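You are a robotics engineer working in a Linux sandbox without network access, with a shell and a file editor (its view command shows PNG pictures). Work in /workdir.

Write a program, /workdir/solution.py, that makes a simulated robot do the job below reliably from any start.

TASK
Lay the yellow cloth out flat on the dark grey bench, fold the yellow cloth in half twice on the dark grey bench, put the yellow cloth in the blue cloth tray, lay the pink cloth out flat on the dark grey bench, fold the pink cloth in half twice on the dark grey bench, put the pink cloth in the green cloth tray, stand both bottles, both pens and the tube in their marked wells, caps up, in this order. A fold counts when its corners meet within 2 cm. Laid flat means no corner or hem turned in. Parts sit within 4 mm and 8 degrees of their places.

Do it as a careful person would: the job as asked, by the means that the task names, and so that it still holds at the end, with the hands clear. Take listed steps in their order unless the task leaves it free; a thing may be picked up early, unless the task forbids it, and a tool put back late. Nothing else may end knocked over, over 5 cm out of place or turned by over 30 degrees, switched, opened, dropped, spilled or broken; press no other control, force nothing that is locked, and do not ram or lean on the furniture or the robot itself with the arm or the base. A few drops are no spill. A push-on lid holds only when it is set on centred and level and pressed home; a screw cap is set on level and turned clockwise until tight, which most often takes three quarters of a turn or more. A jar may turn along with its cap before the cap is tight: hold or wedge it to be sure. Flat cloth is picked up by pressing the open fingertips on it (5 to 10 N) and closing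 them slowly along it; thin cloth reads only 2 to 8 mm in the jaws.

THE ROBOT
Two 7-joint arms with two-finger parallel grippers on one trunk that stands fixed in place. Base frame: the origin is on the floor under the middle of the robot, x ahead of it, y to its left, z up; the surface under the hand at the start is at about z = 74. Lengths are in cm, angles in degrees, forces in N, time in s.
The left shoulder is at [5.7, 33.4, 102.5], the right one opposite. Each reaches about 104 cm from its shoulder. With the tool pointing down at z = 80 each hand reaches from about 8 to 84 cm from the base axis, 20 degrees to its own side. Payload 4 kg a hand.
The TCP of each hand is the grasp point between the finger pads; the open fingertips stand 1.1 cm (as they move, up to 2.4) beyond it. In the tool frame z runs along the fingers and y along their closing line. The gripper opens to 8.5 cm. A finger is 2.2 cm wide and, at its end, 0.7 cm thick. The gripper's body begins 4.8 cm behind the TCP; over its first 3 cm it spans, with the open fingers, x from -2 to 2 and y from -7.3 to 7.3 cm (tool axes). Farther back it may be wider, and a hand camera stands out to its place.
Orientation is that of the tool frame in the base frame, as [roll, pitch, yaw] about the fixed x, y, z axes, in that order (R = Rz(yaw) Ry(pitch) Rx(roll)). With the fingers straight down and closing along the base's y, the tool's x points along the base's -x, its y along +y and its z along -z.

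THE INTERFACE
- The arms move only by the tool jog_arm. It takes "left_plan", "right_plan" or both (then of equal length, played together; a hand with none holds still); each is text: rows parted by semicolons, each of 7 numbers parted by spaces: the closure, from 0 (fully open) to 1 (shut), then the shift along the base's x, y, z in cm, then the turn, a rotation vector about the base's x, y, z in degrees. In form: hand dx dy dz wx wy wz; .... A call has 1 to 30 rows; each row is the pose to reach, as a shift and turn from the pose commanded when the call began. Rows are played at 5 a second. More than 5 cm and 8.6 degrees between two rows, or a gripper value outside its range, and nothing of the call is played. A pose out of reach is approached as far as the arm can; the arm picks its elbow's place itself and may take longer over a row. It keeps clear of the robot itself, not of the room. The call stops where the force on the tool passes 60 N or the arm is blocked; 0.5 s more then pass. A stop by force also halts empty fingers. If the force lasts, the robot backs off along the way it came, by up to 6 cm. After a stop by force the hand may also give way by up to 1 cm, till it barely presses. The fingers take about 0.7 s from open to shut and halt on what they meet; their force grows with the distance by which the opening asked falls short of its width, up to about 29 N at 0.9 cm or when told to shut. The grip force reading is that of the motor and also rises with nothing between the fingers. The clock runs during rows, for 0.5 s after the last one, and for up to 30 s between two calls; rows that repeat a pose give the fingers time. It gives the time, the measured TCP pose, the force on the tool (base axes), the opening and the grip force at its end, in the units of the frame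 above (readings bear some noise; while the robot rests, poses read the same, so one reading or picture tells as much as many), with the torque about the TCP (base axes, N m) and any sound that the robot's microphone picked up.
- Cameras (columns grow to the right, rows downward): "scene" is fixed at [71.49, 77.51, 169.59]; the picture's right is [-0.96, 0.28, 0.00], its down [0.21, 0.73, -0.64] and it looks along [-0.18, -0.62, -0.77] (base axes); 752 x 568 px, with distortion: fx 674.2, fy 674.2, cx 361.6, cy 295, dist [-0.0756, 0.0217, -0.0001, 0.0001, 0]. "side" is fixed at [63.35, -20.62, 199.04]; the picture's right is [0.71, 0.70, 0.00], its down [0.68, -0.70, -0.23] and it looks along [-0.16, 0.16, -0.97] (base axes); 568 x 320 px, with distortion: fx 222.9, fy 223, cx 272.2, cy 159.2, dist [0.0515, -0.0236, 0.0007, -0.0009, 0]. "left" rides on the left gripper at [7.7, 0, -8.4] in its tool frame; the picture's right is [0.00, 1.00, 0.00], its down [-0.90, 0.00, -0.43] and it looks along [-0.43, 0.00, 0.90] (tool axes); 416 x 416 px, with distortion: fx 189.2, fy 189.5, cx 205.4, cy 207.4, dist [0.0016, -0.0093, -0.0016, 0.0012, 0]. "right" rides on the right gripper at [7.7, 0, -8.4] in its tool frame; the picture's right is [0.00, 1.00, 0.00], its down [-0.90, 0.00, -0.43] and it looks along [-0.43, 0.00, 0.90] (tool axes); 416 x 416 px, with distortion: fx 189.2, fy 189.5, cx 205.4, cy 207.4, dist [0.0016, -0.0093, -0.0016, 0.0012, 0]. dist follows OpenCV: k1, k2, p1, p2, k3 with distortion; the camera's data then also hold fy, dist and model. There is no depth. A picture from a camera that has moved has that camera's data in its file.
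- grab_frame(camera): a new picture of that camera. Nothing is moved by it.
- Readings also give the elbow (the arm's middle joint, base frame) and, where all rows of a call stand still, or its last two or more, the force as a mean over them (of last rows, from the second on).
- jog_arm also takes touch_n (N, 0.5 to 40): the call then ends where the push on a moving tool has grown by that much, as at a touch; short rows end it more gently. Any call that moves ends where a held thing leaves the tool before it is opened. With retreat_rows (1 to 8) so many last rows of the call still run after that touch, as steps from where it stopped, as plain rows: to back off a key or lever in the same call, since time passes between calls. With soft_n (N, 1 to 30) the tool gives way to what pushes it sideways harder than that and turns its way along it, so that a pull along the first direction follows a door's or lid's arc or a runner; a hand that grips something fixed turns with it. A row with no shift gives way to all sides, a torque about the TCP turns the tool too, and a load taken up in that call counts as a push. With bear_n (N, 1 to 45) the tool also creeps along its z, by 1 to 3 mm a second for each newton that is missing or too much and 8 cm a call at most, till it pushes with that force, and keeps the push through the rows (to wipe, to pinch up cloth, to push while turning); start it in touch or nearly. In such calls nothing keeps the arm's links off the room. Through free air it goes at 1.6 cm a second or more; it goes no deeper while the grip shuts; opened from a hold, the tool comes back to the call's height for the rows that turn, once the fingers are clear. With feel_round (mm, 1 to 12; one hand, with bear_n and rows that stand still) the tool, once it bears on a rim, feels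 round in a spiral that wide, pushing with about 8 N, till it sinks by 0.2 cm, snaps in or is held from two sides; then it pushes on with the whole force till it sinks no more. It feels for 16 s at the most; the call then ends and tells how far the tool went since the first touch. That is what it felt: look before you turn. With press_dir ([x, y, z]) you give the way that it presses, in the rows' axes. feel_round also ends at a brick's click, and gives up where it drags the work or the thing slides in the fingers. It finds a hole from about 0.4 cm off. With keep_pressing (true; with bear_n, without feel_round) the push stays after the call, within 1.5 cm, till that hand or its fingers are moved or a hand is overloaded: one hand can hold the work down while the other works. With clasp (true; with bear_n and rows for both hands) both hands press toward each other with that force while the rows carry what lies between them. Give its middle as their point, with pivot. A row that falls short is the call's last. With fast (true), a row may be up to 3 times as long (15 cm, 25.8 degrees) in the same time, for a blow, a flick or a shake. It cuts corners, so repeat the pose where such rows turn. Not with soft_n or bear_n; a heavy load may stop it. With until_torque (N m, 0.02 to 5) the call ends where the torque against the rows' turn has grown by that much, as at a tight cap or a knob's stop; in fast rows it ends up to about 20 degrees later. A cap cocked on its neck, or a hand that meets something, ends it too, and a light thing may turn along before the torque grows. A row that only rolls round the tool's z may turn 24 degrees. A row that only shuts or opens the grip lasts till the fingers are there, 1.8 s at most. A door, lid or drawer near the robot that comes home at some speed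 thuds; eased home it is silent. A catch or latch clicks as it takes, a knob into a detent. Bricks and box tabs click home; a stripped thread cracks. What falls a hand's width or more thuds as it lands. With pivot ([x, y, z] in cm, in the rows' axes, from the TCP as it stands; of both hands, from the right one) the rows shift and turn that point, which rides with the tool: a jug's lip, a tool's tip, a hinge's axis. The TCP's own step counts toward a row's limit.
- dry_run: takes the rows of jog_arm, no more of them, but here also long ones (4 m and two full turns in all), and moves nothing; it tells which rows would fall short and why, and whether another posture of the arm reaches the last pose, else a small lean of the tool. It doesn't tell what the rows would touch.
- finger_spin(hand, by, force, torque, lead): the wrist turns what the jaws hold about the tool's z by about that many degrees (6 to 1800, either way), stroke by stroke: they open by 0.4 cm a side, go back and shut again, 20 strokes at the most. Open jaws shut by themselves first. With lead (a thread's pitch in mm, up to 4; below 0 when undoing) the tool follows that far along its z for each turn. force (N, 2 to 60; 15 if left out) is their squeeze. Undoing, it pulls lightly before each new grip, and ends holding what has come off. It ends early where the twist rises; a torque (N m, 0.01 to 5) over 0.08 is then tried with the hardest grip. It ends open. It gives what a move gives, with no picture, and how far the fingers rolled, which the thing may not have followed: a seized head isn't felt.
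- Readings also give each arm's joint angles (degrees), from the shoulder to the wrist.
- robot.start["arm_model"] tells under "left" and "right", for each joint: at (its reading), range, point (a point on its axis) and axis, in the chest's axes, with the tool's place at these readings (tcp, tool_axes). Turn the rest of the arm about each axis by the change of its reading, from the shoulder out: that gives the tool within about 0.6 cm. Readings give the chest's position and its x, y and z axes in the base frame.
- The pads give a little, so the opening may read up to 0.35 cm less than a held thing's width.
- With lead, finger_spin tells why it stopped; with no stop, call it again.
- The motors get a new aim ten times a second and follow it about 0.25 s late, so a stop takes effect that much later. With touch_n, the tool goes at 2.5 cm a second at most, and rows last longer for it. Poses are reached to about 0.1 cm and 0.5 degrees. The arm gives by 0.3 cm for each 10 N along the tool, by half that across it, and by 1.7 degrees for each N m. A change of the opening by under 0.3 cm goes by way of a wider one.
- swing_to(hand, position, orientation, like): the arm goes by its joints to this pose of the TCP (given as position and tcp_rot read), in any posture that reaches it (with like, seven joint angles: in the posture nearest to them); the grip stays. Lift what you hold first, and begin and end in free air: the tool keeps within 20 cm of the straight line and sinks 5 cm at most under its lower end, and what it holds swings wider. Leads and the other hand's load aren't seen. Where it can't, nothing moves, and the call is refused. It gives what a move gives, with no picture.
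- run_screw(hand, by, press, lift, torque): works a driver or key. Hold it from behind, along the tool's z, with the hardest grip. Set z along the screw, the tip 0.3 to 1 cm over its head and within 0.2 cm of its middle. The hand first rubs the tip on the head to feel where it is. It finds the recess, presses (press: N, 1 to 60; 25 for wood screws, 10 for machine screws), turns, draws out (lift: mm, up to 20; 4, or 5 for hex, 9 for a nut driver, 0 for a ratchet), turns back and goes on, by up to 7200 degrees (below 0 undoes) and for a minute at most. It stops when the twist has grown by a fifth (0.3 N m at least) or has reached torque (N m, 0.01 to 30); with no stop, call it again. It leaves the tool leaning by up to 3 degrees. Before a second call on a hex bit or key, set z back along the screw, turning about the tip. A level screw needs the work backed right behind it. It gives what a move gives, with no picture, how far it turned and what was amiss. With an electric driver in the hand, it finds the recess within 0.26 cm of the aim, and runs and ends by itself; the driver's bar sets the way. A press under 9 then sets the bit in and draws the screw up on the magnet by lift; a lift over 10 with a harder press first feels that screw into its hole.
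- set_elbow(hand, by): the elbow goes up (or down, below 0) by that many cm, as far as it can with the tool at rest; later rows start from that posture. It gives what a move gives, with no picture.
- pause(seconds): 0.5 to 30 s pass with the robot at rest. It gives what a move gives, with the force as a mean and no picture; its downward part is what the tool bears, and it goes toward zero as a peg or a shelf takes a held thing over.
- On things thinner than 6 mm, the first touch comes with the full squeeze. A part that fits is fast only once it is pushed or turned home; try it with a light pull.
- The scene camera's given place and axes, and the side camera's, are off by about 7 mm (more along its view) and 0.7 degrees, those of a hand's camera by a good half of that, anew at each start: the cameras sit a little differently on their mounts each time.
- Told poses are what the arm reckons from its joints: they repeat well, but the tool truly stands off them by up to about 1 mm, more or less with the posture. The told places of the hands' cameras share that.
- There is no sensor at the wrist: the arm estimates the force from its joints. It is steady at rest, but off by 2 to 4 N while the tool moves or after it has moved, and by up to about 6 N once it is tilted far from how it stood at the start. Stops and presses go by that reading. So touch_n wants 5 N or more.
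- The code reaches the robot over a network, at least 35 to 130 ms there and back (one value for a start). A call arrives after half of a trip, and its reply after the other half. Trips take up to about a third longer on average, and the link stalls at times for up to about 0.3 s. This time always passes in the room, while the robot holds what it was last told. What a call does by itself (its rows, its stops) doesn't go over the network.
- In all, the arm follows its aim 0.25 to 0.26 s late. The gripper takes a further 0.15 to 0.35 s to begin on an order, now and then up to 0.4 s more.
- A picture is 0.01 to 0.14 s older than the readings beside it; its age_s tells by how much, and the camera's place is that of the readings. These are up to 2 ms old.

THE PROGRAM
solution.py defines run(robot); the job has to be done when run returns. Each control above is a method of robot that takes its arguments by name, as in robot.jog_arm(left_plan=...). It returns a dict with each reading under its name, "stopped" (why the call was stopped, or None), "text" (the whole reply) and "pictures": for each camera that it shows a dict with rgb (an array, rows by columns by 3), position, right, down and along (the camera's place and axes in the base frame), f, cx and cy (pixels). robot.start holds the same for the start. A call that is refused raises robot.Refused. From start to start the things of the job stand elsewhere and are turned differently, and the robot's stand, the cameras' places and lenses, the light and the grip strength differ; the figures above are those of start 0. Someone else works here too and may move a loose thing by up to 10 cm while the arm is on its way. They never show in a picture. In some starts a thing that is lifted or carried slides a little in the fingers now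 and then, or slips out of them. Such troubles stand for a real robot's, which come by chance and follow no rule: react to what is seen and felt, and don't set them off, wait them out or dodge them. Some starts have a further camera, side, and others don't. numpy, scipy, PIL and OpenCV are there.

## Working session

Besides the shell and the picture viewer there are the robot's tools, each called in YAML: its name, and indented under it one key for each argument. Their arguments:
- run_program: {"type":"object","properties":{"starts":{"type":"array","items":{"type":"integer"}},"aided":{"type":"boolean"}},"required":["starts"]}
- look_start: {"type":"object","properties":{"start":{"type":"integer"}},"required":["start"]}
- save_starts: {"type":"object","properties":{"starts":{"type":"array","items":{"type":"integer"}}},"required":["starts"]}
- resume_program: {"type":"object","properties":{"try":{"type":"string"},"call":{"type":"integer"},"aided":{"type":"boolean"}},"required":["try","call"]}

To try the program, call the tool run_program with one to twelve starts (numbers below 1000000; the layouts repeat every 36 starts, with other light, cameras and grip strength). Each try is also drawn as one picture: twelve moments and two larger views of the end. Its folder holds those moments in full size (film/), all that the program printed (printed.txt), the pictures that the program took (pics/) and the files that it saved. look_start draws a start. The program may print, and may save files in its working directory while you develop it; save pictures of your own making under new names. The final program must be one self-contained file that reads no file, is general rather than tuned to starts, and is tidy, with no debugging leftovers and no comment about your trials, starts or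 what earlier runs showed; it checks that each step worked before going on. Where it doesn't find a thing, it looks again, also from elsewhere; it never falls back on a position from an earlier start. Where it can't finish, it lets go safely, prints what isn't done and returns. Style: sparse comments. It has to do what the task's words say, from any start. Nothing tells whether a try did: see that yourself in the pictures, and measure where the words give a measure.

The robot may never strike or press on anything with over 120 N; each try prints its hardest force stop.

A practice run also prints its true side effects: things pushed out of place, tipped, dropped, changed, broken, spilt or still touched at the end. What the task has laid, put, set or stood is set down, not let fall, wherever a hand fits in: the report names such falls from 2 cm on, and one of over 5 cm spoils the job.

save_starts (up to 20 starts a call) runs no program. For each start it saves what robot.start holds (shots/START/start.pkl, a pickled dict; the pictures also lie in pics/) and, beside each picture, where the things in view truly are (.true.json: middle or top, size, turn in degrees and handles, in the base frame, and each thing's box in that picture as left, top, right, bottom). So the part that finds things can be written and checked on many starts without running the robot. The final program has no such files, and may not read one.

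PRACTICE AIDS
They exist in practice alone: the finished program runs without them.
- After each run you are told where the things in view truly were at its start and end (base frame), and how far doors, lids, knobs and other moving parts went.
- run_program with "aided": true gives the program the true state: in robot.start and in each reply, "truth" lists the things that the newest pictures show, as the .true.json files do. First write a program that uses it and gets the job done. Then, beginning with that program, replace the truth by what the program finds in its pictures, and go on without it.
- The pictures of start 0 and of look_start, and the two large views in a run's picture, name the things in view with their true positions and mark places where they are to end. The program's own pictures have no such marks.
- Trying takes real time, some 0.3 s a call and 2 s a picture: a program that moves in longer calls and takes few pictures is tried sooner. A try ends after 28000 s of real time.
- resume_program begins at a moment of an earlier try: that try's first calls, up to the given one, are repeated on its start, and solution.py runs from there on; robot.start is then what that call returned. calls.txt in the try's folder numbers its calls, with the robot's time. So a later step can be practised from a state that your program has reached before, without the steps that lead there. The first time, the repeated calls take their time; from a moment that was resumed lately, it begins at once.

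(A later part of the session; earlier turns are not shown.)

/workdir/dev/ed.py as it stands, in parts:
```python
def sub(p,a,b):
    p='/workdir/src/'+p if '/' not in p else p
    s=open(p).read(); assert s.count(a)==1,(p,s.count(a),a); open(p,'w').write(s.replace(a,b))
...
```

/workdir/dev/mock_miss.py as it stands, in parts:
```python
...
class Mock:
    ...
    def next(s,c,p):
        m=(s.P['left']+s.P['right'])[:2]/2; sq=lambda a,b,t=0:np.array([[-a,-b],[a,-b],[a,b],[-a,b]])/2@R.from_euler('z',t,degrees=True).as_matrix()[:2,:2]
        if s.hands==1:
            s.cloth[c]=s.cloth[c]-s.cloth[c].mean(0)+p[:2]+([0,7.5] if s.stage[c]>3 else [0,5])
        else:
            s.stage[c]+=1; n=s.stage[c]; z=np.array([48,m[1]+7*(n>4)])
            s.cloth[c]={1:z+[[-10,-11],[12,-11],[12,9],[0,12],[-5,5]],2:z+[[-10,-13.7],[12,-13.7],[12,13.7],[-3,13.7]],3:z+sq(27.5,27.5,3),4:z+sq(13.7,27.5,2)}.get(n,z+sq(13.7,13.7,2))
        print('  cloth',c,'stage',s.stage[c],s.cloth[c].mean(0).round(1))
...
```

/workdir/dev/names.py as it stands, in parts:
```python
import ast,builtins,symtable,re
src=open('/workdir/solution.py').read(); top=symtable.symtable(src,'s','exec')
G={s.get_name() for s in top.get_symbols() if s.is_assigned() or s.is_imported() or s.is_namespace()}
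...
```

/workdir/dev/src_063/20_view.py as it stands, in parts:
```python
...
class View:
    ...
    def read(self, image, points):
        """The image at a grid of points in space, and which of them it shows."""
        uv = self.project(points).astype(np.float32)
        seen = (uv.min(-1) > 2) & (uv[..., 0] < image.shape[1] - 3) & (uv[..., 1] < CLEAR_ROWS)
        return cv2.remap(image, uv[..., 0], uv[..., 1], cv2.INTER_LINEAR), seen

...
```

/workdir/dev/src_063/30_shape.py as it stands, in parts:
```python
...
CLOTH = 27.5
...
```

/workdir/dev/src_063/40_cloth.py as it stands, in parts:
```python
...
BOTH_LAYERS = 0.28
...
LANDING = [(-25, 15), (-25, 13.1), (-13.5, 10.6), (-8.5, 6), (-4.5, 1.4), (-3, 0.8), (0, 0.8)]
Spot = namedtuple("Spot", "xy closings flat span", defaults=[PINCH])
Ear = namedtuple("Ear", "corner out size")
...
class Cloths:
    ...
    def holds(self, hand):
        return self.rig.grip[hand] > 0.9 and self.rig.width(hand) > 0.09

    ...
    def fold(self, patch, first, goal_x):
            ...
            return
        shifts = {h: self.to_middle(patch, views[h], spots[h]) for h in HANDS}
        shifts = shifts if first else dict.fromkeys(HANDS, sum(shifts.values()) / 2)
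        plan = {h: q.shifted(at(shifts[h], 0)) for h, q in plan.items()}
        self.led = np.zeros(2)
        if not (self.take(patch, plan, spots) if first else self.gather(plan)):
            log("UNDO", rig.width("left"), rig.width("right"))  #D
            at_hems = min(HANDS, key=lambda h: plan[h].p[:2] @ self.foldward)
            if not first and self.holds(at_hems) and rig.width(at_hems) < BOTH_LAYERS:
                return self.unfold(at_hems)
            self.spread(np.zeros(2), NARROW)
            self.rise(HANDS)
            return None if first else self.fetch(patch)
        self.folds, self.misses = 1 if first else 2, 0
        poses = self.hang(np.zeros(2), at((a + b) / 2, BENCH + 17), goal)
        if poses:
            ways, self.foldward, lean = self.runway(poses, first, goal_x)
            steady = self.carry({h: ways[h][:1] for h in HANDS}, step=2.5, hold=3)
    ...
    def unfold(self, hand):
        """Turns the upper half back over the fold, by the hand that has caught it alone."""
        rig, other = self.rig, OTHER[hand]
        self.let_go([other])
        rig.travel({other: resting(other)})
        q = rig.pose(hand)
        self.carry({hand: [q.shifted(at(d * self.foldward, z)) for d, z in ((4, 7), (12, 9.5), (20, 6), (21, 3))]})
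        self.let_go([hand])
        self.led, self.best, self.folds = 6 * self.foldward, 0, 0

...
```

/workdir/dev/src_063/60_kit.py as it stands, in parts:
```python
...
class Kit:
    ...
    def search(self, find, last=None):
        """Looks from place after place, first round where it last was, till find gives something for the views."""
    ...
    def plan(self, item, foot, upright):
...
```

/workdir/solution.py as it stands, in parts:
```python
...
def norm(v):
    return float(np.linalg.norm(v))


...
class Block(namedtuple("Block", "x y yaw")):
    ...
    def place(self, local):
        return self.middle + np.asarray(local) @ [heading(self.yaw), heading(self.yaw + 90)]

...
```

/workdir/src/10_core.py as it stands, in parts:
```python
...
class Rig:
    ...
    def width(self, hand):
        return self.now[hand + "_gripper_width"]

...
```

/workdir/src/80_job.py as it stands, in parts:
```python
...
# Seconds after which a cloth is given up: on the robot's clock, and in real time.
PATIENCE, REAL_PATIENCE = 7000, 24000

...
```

View /workdir/v/unf.png

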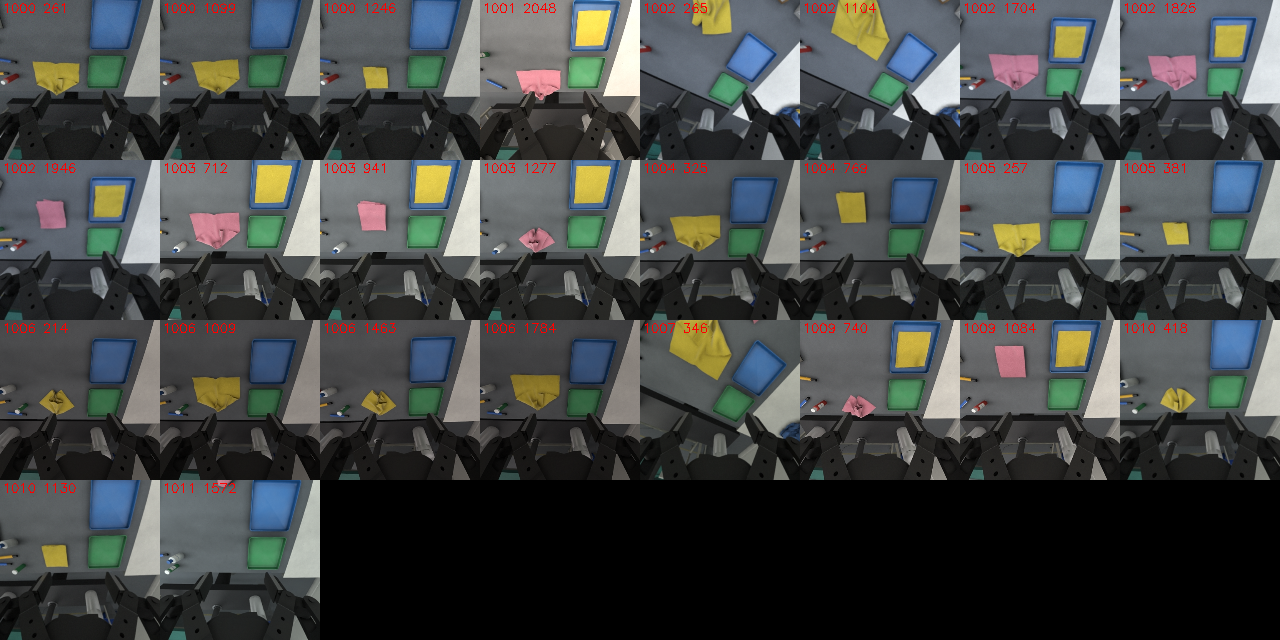

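View /workdir/v/end11.png

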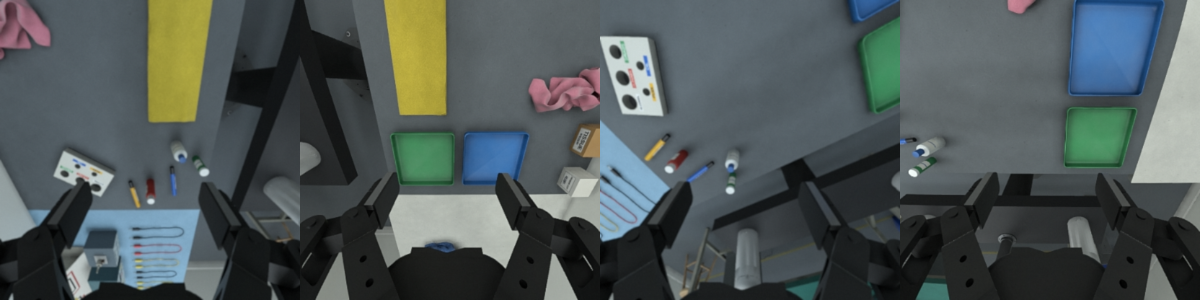

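```bash
cd /workdir && python3 - <<'EOF'
exec(open('dev/ed.py').read())
sub('40_cloth.py','''            if not first and self.holds(at_hems) and rig.width(at_hems) < BOTH_LAYERS:
''','''            room = plan[at_hems].p[0] + CLOTH * self.foldward[0] > self.near_edge + 4
            if room and not first and self.holds(at_hems) and rig.width(at_hems) < BOTH_LAYERS:
''')
EOF
python3 dev/build.py final
cat > dev/t63b.py <<'EOF'
import glob,re,numpy as np
for d in sorted(glob.glob('runs/063_start*')):
    L=[l.split() for l in open(d+'/calls.txt') if l[0].isdigit()]
    t=np.array([float(l[1]) for l in L]); s=''.join({'g':'g','j':'j','d':'d','s':'s','p':'p'}[l[3][0]] for l in L)
    out=[]
    for m in re.finditer(r'ggs*j{1,2}ggj{1,2}gg(jgg|j?d|jj)',s):
        out.append('%.0f%s'%(t[m.start()],{'jgg':'F','d':'e','jd':'e','jj':'s'}[m.group(1)]))
    print(d[-4:],' '.join(out))
EOF
python3 dev/t63b.py; grep -h "^CORNER" runs/06[12]*/log.txt runs/05[4-9]*/log.txt | python3 -c "
import sys,re,numpy as np
A=np.array([[float(re.search(k+r' (\S+)',l).group(1)) for k in ('size','true in',' z')] for l in sys.stdin])
for lo,hi in ((0,.5),(.5,.65),(.65,.74),(.74,.85),(.85,1.1),(1.1,9)):
    B=A[(A[:,0]>lo)&(A[:,0]<=hi)]; print(lo,hi,len(B),'turned/raised',int(((B[:,1]>1)|(B[:,2]>.6)).sum()))
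"
```

```text
1000 14e 212F 338F 663s 843F 957e 1058F 1168e 1200F 1559e 1655e 1687F 2009e 2040F 2158F
1001 2e 525s 662s 788F 1197F 1812e 1999F 2295e 2393e 2426F 2567F
1002 2F 222F 434e 470e 579F 824e 859e 957F 1066F 1176F 1434e 1466F 1661F 1783F 1905F 2390e 2420e 2452s 2536F
1003 2F 184s 437e 527e 559F 664F 779F 901F 1106e 1196e 1228F 1945s 2148e 2180F
1004 2e 286s 438F 726s 1004e 1094F
1005 2e 182e 216F 337F 848e 878F
1006 14F 167F 376F 489F 797e 828F 954F 1075F 1418F 1649e 1736s 1844e 1876F 2472e 2562s
1007 2e 188F 308F 405F 824e 918e 952F
1008 2e 176F 319F 448F 694e 789F 1454F 1766e 1868e 1904s 2124e 2159e 2285s 2361e 2396e 2500s
1009 2F 302e 340s 408F 700s 1028F
1010 2e 258F 379F 719F 980e 1084F 1340F
1011 2e 274e 307e 416s 506F 623F 958F 1132e 1172s 1417e 1525F 1603F
0 0.5 595 turned/raised 51
0.5 0.65 75 turned/raised 23
0.65 0.74 16 turned/raised 6
0.74 0.85 15 turned/raised 9
0.85 1.1 28 turned/raised 23
1.1 9 71 turned/raised 69
```

View /workdir/runs/063_start1006/film.png

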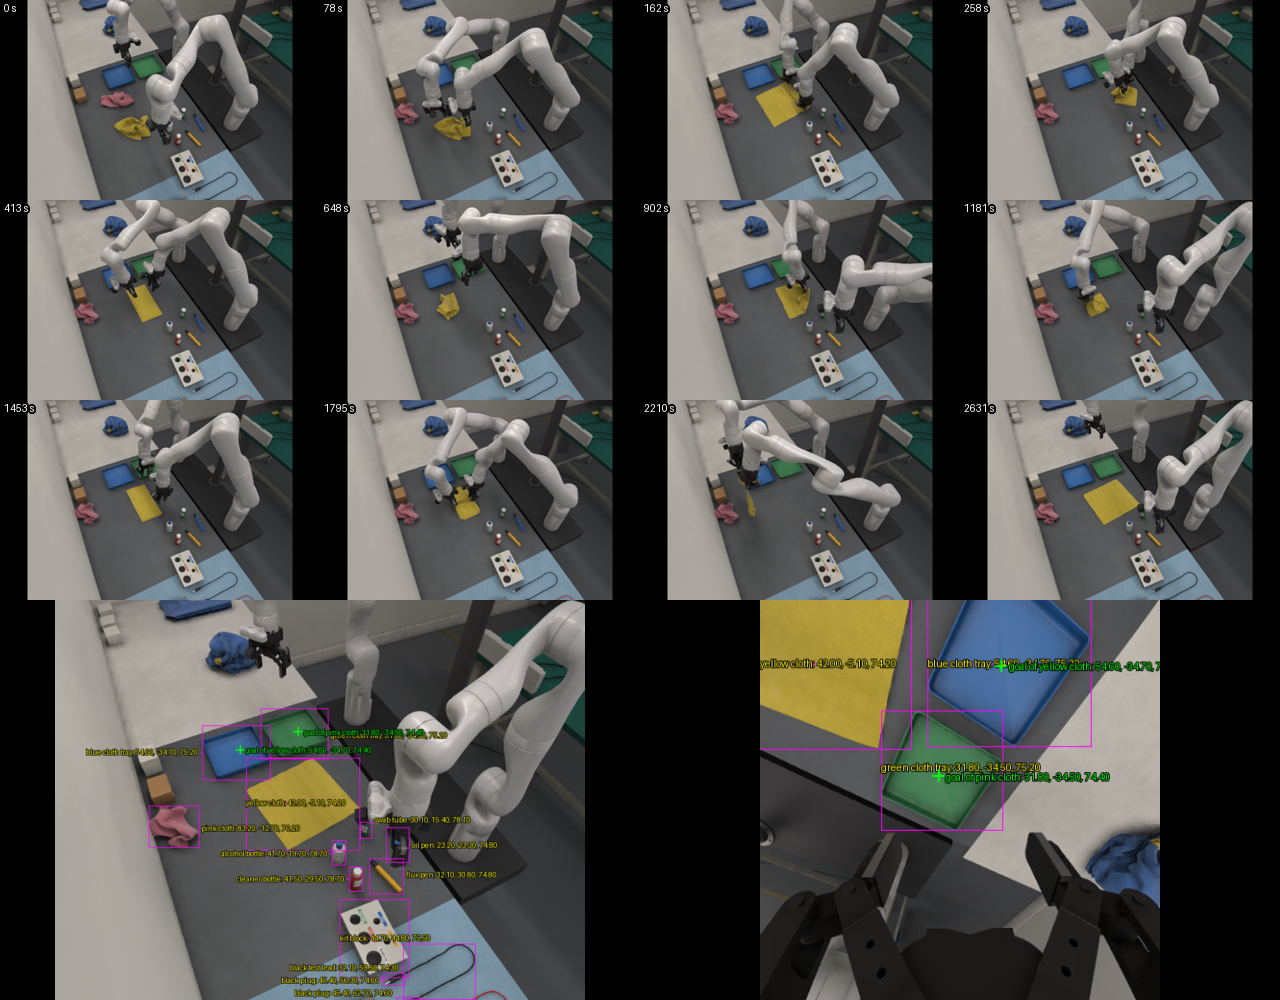

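```bash
cd /workdir && python3 - <<'EOF'
exec(open('dev/ed.py').read())
sub('40_cloth.py','plan[at_hems].p[0] + CLOTH * self.foldward[0] > self.near_edge + 4','plan[at_hems].p[0] + UNFOLDING[-1][0] * self.foldward[0] > self.near_edge + 5')
sub('40_cloth.py','for d, z in ((4, 7), (12, 9.5), (20, 6), (21, 3))]','for d, z in UNFOLDING]')
sub('40_cloth.py','Spot = namedtuple(','UNFOLDING = [(4, 7), (12, 9.5), (20, 6), (21, 3)]\nSpot = namedtuple(')
sub('80_job.py','7000, 24000','8500, 25500')
EOF
python3 dev/build.py final; diff dev/solution_063.py solution.py; python3 dev/names.py | grep -v 'unused local'
sed -i 's/^        if s.hands==1:/        if s.stage[c]==4 and 0<getattr(s,"missed",0)<=1:\n            s.missed=2; s.stage[c]=2; s.cloth[c]=np.array([52,m[1]*0-3])+sq(22,27.5); print("  miss path: hands",s.P["left"].round(1),s.P["right"].round(1))\n        elif s.hands==1:/' dev/mock_miss.py
(timeout 70 python3 -u dev/mock_miss.py 1011 > /tmp/m0.txt 2>&1; timeout 60 python3 -u dev/mock_miss.py 3 > /tmp/m1.txt 2>&1) & timeout 60 python3 -u dev/mock_miss.py 30 > /tmp/m2.txt 2>&1; wait; for f in /tmp/m1.txt /tmp/m2.txt; do grep -vE 'stage [0-3] ' $f | tail -14; echo; done
python3 - <<'EOF'
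import numpy as np,itertools,cv2
S={}; exec(open('/workdir/solution.py').read(),S)
C={1000:([[70.0,-17.2,74.5],[68.0,-16.3,74.5],[70.1,-16.5,74.6],[69.9,-17.3,75.8]],[[48.5,-18.1,74.5],[47.9,-17.3,74.5],[48.3,-17.1,74.6],[48.1,-17.7,75.7]],(69.5,35.5,-90),[(72.1,41.1),(72.2,35.2),(67.0,38.2),(67.1,32.5),(72.2,30.1)]),
1003:([[71.3,-32.1,74.9],[71.1,-32.3,74.7],[71.3,-32.9,74.5],[71.1,-32.7,75.1]],[[49.1,-33.1,74.5],[48.6,-32.3,75.5],[48.9,-32.2,75.3],[49.0,-32.4,75.1]],(62.3,24.4,-118),[(67.2,27.9),(64.6,22.8),(61.4,27.9),(58.8,22.7),(62.1,18.0)]),
1004:([[60.6,-28.0,74.9],[60.3,-27.4,74.7],[60.6,-27.5,74.5],[61.0,-28.1,74.5]],[[38.8,-27.2,74.8],[38.6,-27.3,74.7],[38.4,-28.1,74.5],[38.8,-27.7,75.0]],(51,32,-90),[(53.7,37.4),(53.7,31.7),(48.5,34.7),(48.5,28.8),(53.7,26.3)]),
1005:([[65.8,-22.3,74.7],[65.8,-23.0,74.9],[65.8,-23.0,74.5],[65.6,-22.6,74.6]],[[43.9,-23.0,74.5],[43.3,-22.6,76.2],[43.4,-22.1,74.8],[43.4,-22.3,74.5]],(66.3,33.3,-105),[(70.3,37.9),(68.8,32.3),(64.4,36.5),(63.0,31.1),(67.4,27.3)]),
1007:([[52.3,-17.8,74.8],[52.6,-17.9,74.5],[52.9,-17.6,74.6],[53.5,-17.8,74.8]],[[43.5,-18.2,74.5],[43.2,-17.7,75.1],[43.5,-17.4,74.9],[43.6,-17.6,74.8]],(55.4,38,-107),[(59.6,42.2),(57.8,36.9),(53.7,41.3),(52.0,35.8),(56.1,31.8)]),
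1009:([[52.2,-23.6,74.5],[52.2,-23.4,74.9],[52.4,-22.6,74.7],[52.2,-22.8,74.6]],[[43.0,-22.4,74.8],[43.3,-22.9,74.5],[43.1,-22.7,74.6],[43.0,-22.5,74.7]],(58.6,33.5,-76),[(59.9,39.5),(61.2,33.9),(55.6,35.6),(56.9,30.0),(62.5,28.7)]),
1010:([[70.6,-32.3,74.7],[70.5,-32.1,74.6],[70.9,-32.6,74.5],[70.4,-32.5,74.9]],[[48.5,-32.4,74.7],[48.9,-32.8,75.3],[48.8,-33.2,74.5],[48.6,-32.5,74.5]],(56.3,26.3,-105),[(60.3,30.8),(58.8,25.3),(54.7,29.4),(53.1,24.1),(57.3,20.3)])}
T=[]
for s,(y,p,b,k) in C.items():
    d=lambda c:round(max(np.linalg.norm(np.subtract(a,b)) for a,b in itertools.combinations(c,2)),2)
    B=S['Block'](*b); print(s,'corners',d(y),d(p),'wells',[round(float(np.linalg.norm(B.place(kd.well)-xy)),2) for kd,xy in zip(S['KIT'],k)])
    im=cv2.imread(f'/workdir/runs/063_start{s}/film.png')[600:,55:585].copy(); cv2.putText(im,str(s),(5,22),0,.8,(0,0,255),2); T.append(im)
T.append(T[0]*0); cv2.imwrite('/workdir/v/ends.png',np.vstack([np.hstack(T[:4]),np.hstack(T[4:])]))
EOF
```

```text
627a628
> UNFOLDING = [(4, 7), (12, 9.5), (20, 6), (21, 3)]
1188c1189,1190
<             if not first and self.holds(at_hems) and rig.width(at_hems) < BOTH_LAYERS:
---
>             room = plan[at_hems].p[0] + UNFOLDING[-1][0] * self.foldward[0] > self.near_edge + 5
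>             if room and not first and self.holds(at_hems) and rig.width(at_hems) < BOTH_LAYERS:
1208c1210
<         self.carry({hand: [q.shifted(at(d * self.foldward, z)) for d, z in ((4, 7), (12, 9.5), (20, 6), (21, 3))]})
---
>         self.carry({hand: [q.shifted(at(d * self.foldward, z)) for d, z in UNFOLDING]})
1727c1729
< PATIENCE, REAL_PATIENCE = 6000, 7500
---
> PATIENCE, REAL_PATIENCE = 8500, 25500
stored only set()
unknown attrs {'_replace', 'y', 'kind', 'p', 'axis', 'yaw', 'foot', 'x', 'lean'}
  cloth yellow stage 4 [48.  -6.1]
  miss path: hands [42.1 -5.9 76.1] [53.8 -6.3 76.3]
  cloth yellow stage 4 [48.  -6.1]
  cloth yellow stage 5 [48.  -4.7]
  cloth yellow stage 5 [ 69.2 -33.5]
  cloth pink stage 4 [48.  -6.1]
  cloth pink stage 5 [48.  -4.7]
  cloth pink stage 5 [ 46.8 -33.5]
  released alcohol bottle [72.41 30.61 74.1 ] [ 0. -0.  1.]
  released cleaner bottle [77.17 27.52 74.15] [ 0. -0.  1.]
  released flux pen [71.96 24.77 74.16] [-0.  0.  1.]
  released oil pen [76.87 21.7  74.16] [ 0. -0.  1.]
  released swab tube [81.74 24.56 74.2 ] [-0. -0.  1.]
done clock 637 real 30

  cloth yellow stage 4 [48.  -6.1]
  miss path: hands [63.  -5.8 79.9] [ 38. -36. 104.]
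  cloth yellow stage 4 [48.  -6.1]
  cloth yellow stage 5 [48.  -4.7]
  cloth yellow stage 5 [ 54.2 -33.4]
  cloth pink stage 4 [48.  -6.1]
  cloth pink stage 5 [48.  -4.7]
  cloth pink stage 5 [ 31.8 -33.5]
  released alcohol bottle [63.32 20.   74.2 ] [-0. -0.  1.]
  released cleaner bottle [59.42 24.16 74.15] [-0. -0.  1.]
  released flux pen [65.21 25.53 74.16] [-0. -0.  1.]
  released oil pen [61.28 29.73 74.18] [0. 0. 1.]
  released swab tube [55.72 28.15 74.2 ] [-0. -0.  1.]
done clock 590 real 28

1000 corners 2.51 1.33 wells [0.21, 0.16, 0.11, 0.22, 0.34]
1003 corners 0.89 1.37 wells [0.13, 0.25, 0.16, 0.31, 0.28]
1004 corners 1.01 1.03 wells [0.15, 0.16, 0.11, 0.14, 0.15]
1005 corners 0.73 1.85 wells [0.15, 0.14, 0.08, 0.12, 0.2]
1007 corners 1.2 0.89 wells [0.28, 0.12, 0.01, 0.01, 0.07]
1009 corners 1.04 0.66 wells [0.2, 0.07, 0.23, 0.16, 0.12]
1010 corners 0.65 0.91 wells [0.15, 0.14, 0.26, 0.17, 0.17]
```

View /workdir/v/ends.png

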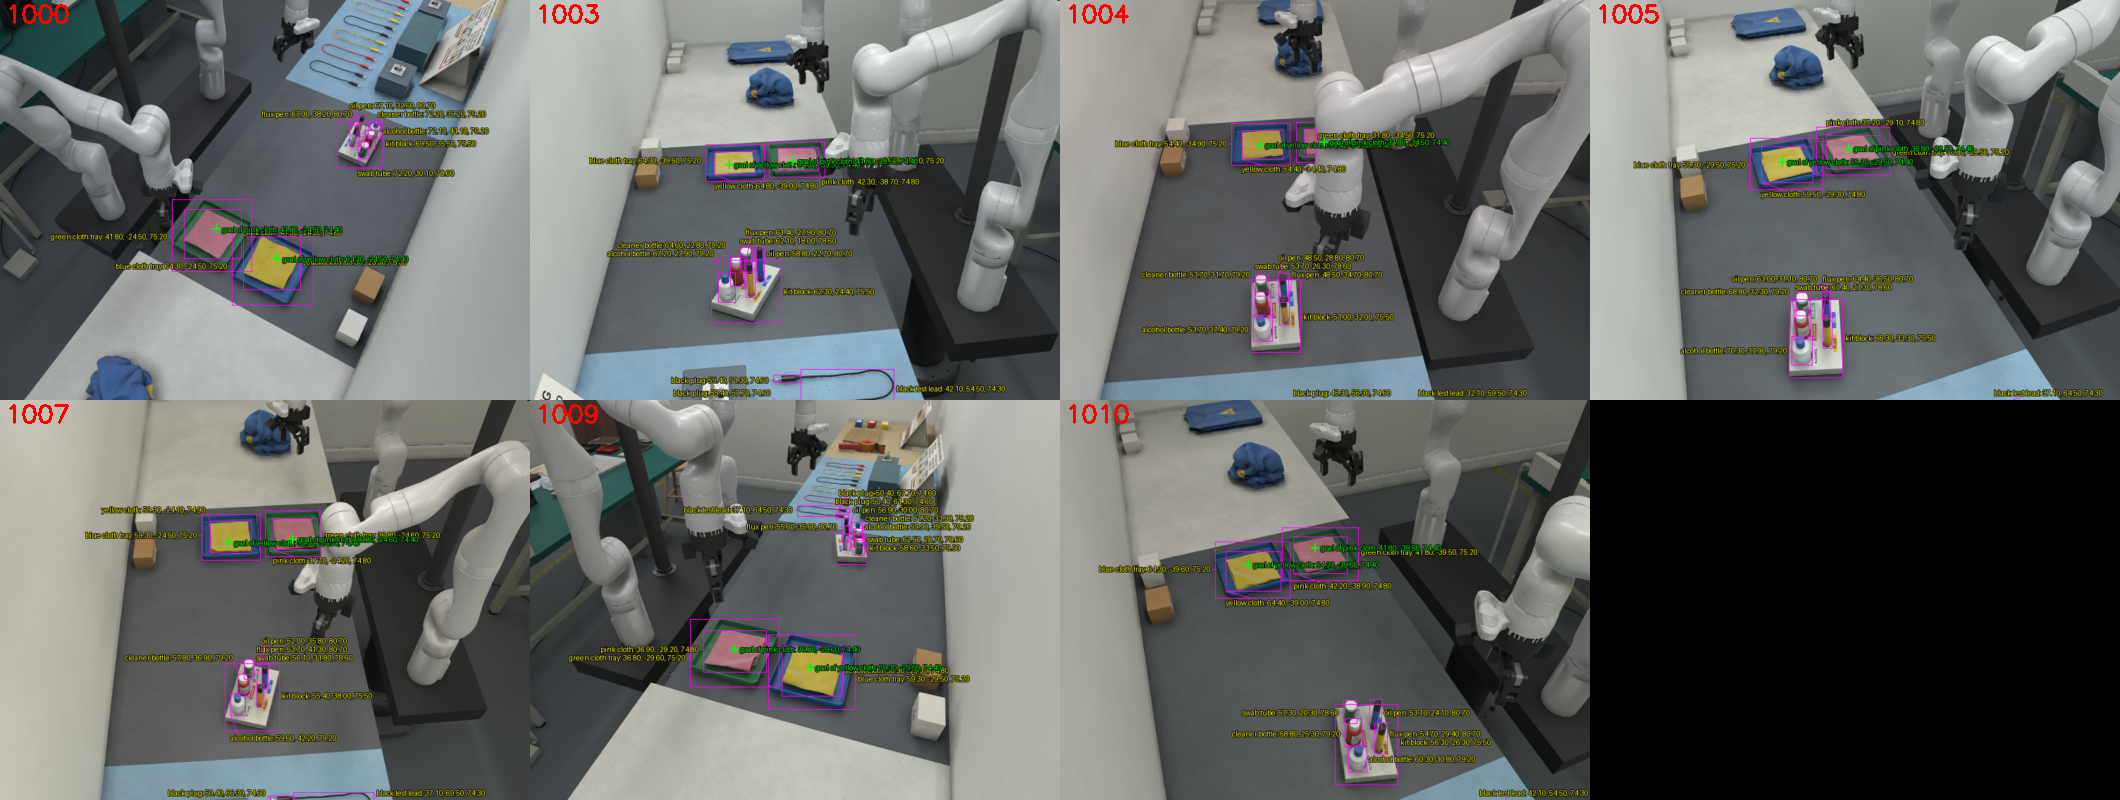

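```bash
cd /workdir && python3 -m py_compile solution.py && grep -cE '#D|truth|pickle|open\(|TimeUp' solution.py; head -14 solution.py; tail -20 solution.py; cp solution.py dev/solution_final.py
```

```text
0
"""Flattens and folds two cloths, lays them in their trays and stands the cleaning kit in its block."""
import itertools
import math
import time
from collections import Counter, namedtuple
from contextlib import suppress
from functools import cached_property, partial

import cv2
import numpy as np
from scipy.optimize import least_squares, minimize
from scipy.spatial.transform import Rotation

BENCH = 74.0
            self.kit.set_down(*self.kit.taken)
        self.cloths.free_hands()
        self.rig.travel({h: resting(h) for h in HANDS})


def run(robot):
    job = Job(Rig(robot))
    steps = [("freeing the bench", job.prepare)]
    steps += [(f"the {colour} cloth", partial(job.put_away, colour)) for colour in TRAYS]
    steps += [(f"the {kind.name}", partial(job.stand, kind)) for kind in KIT]
    try:
        while steps:
            steps[0][1]()
            steps.pop(0)
    except (Trouble, robot.Refused) as trouble:
        print(f"Stopped: {trouble}. Not done: {', '.join(name for name, _ in steps)}.")
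    try:
        job.clear_hands()
    except (Trouble, robot.Refused) as trouble:
        print(f"The hands could not be cleared: {trouble}.")
```

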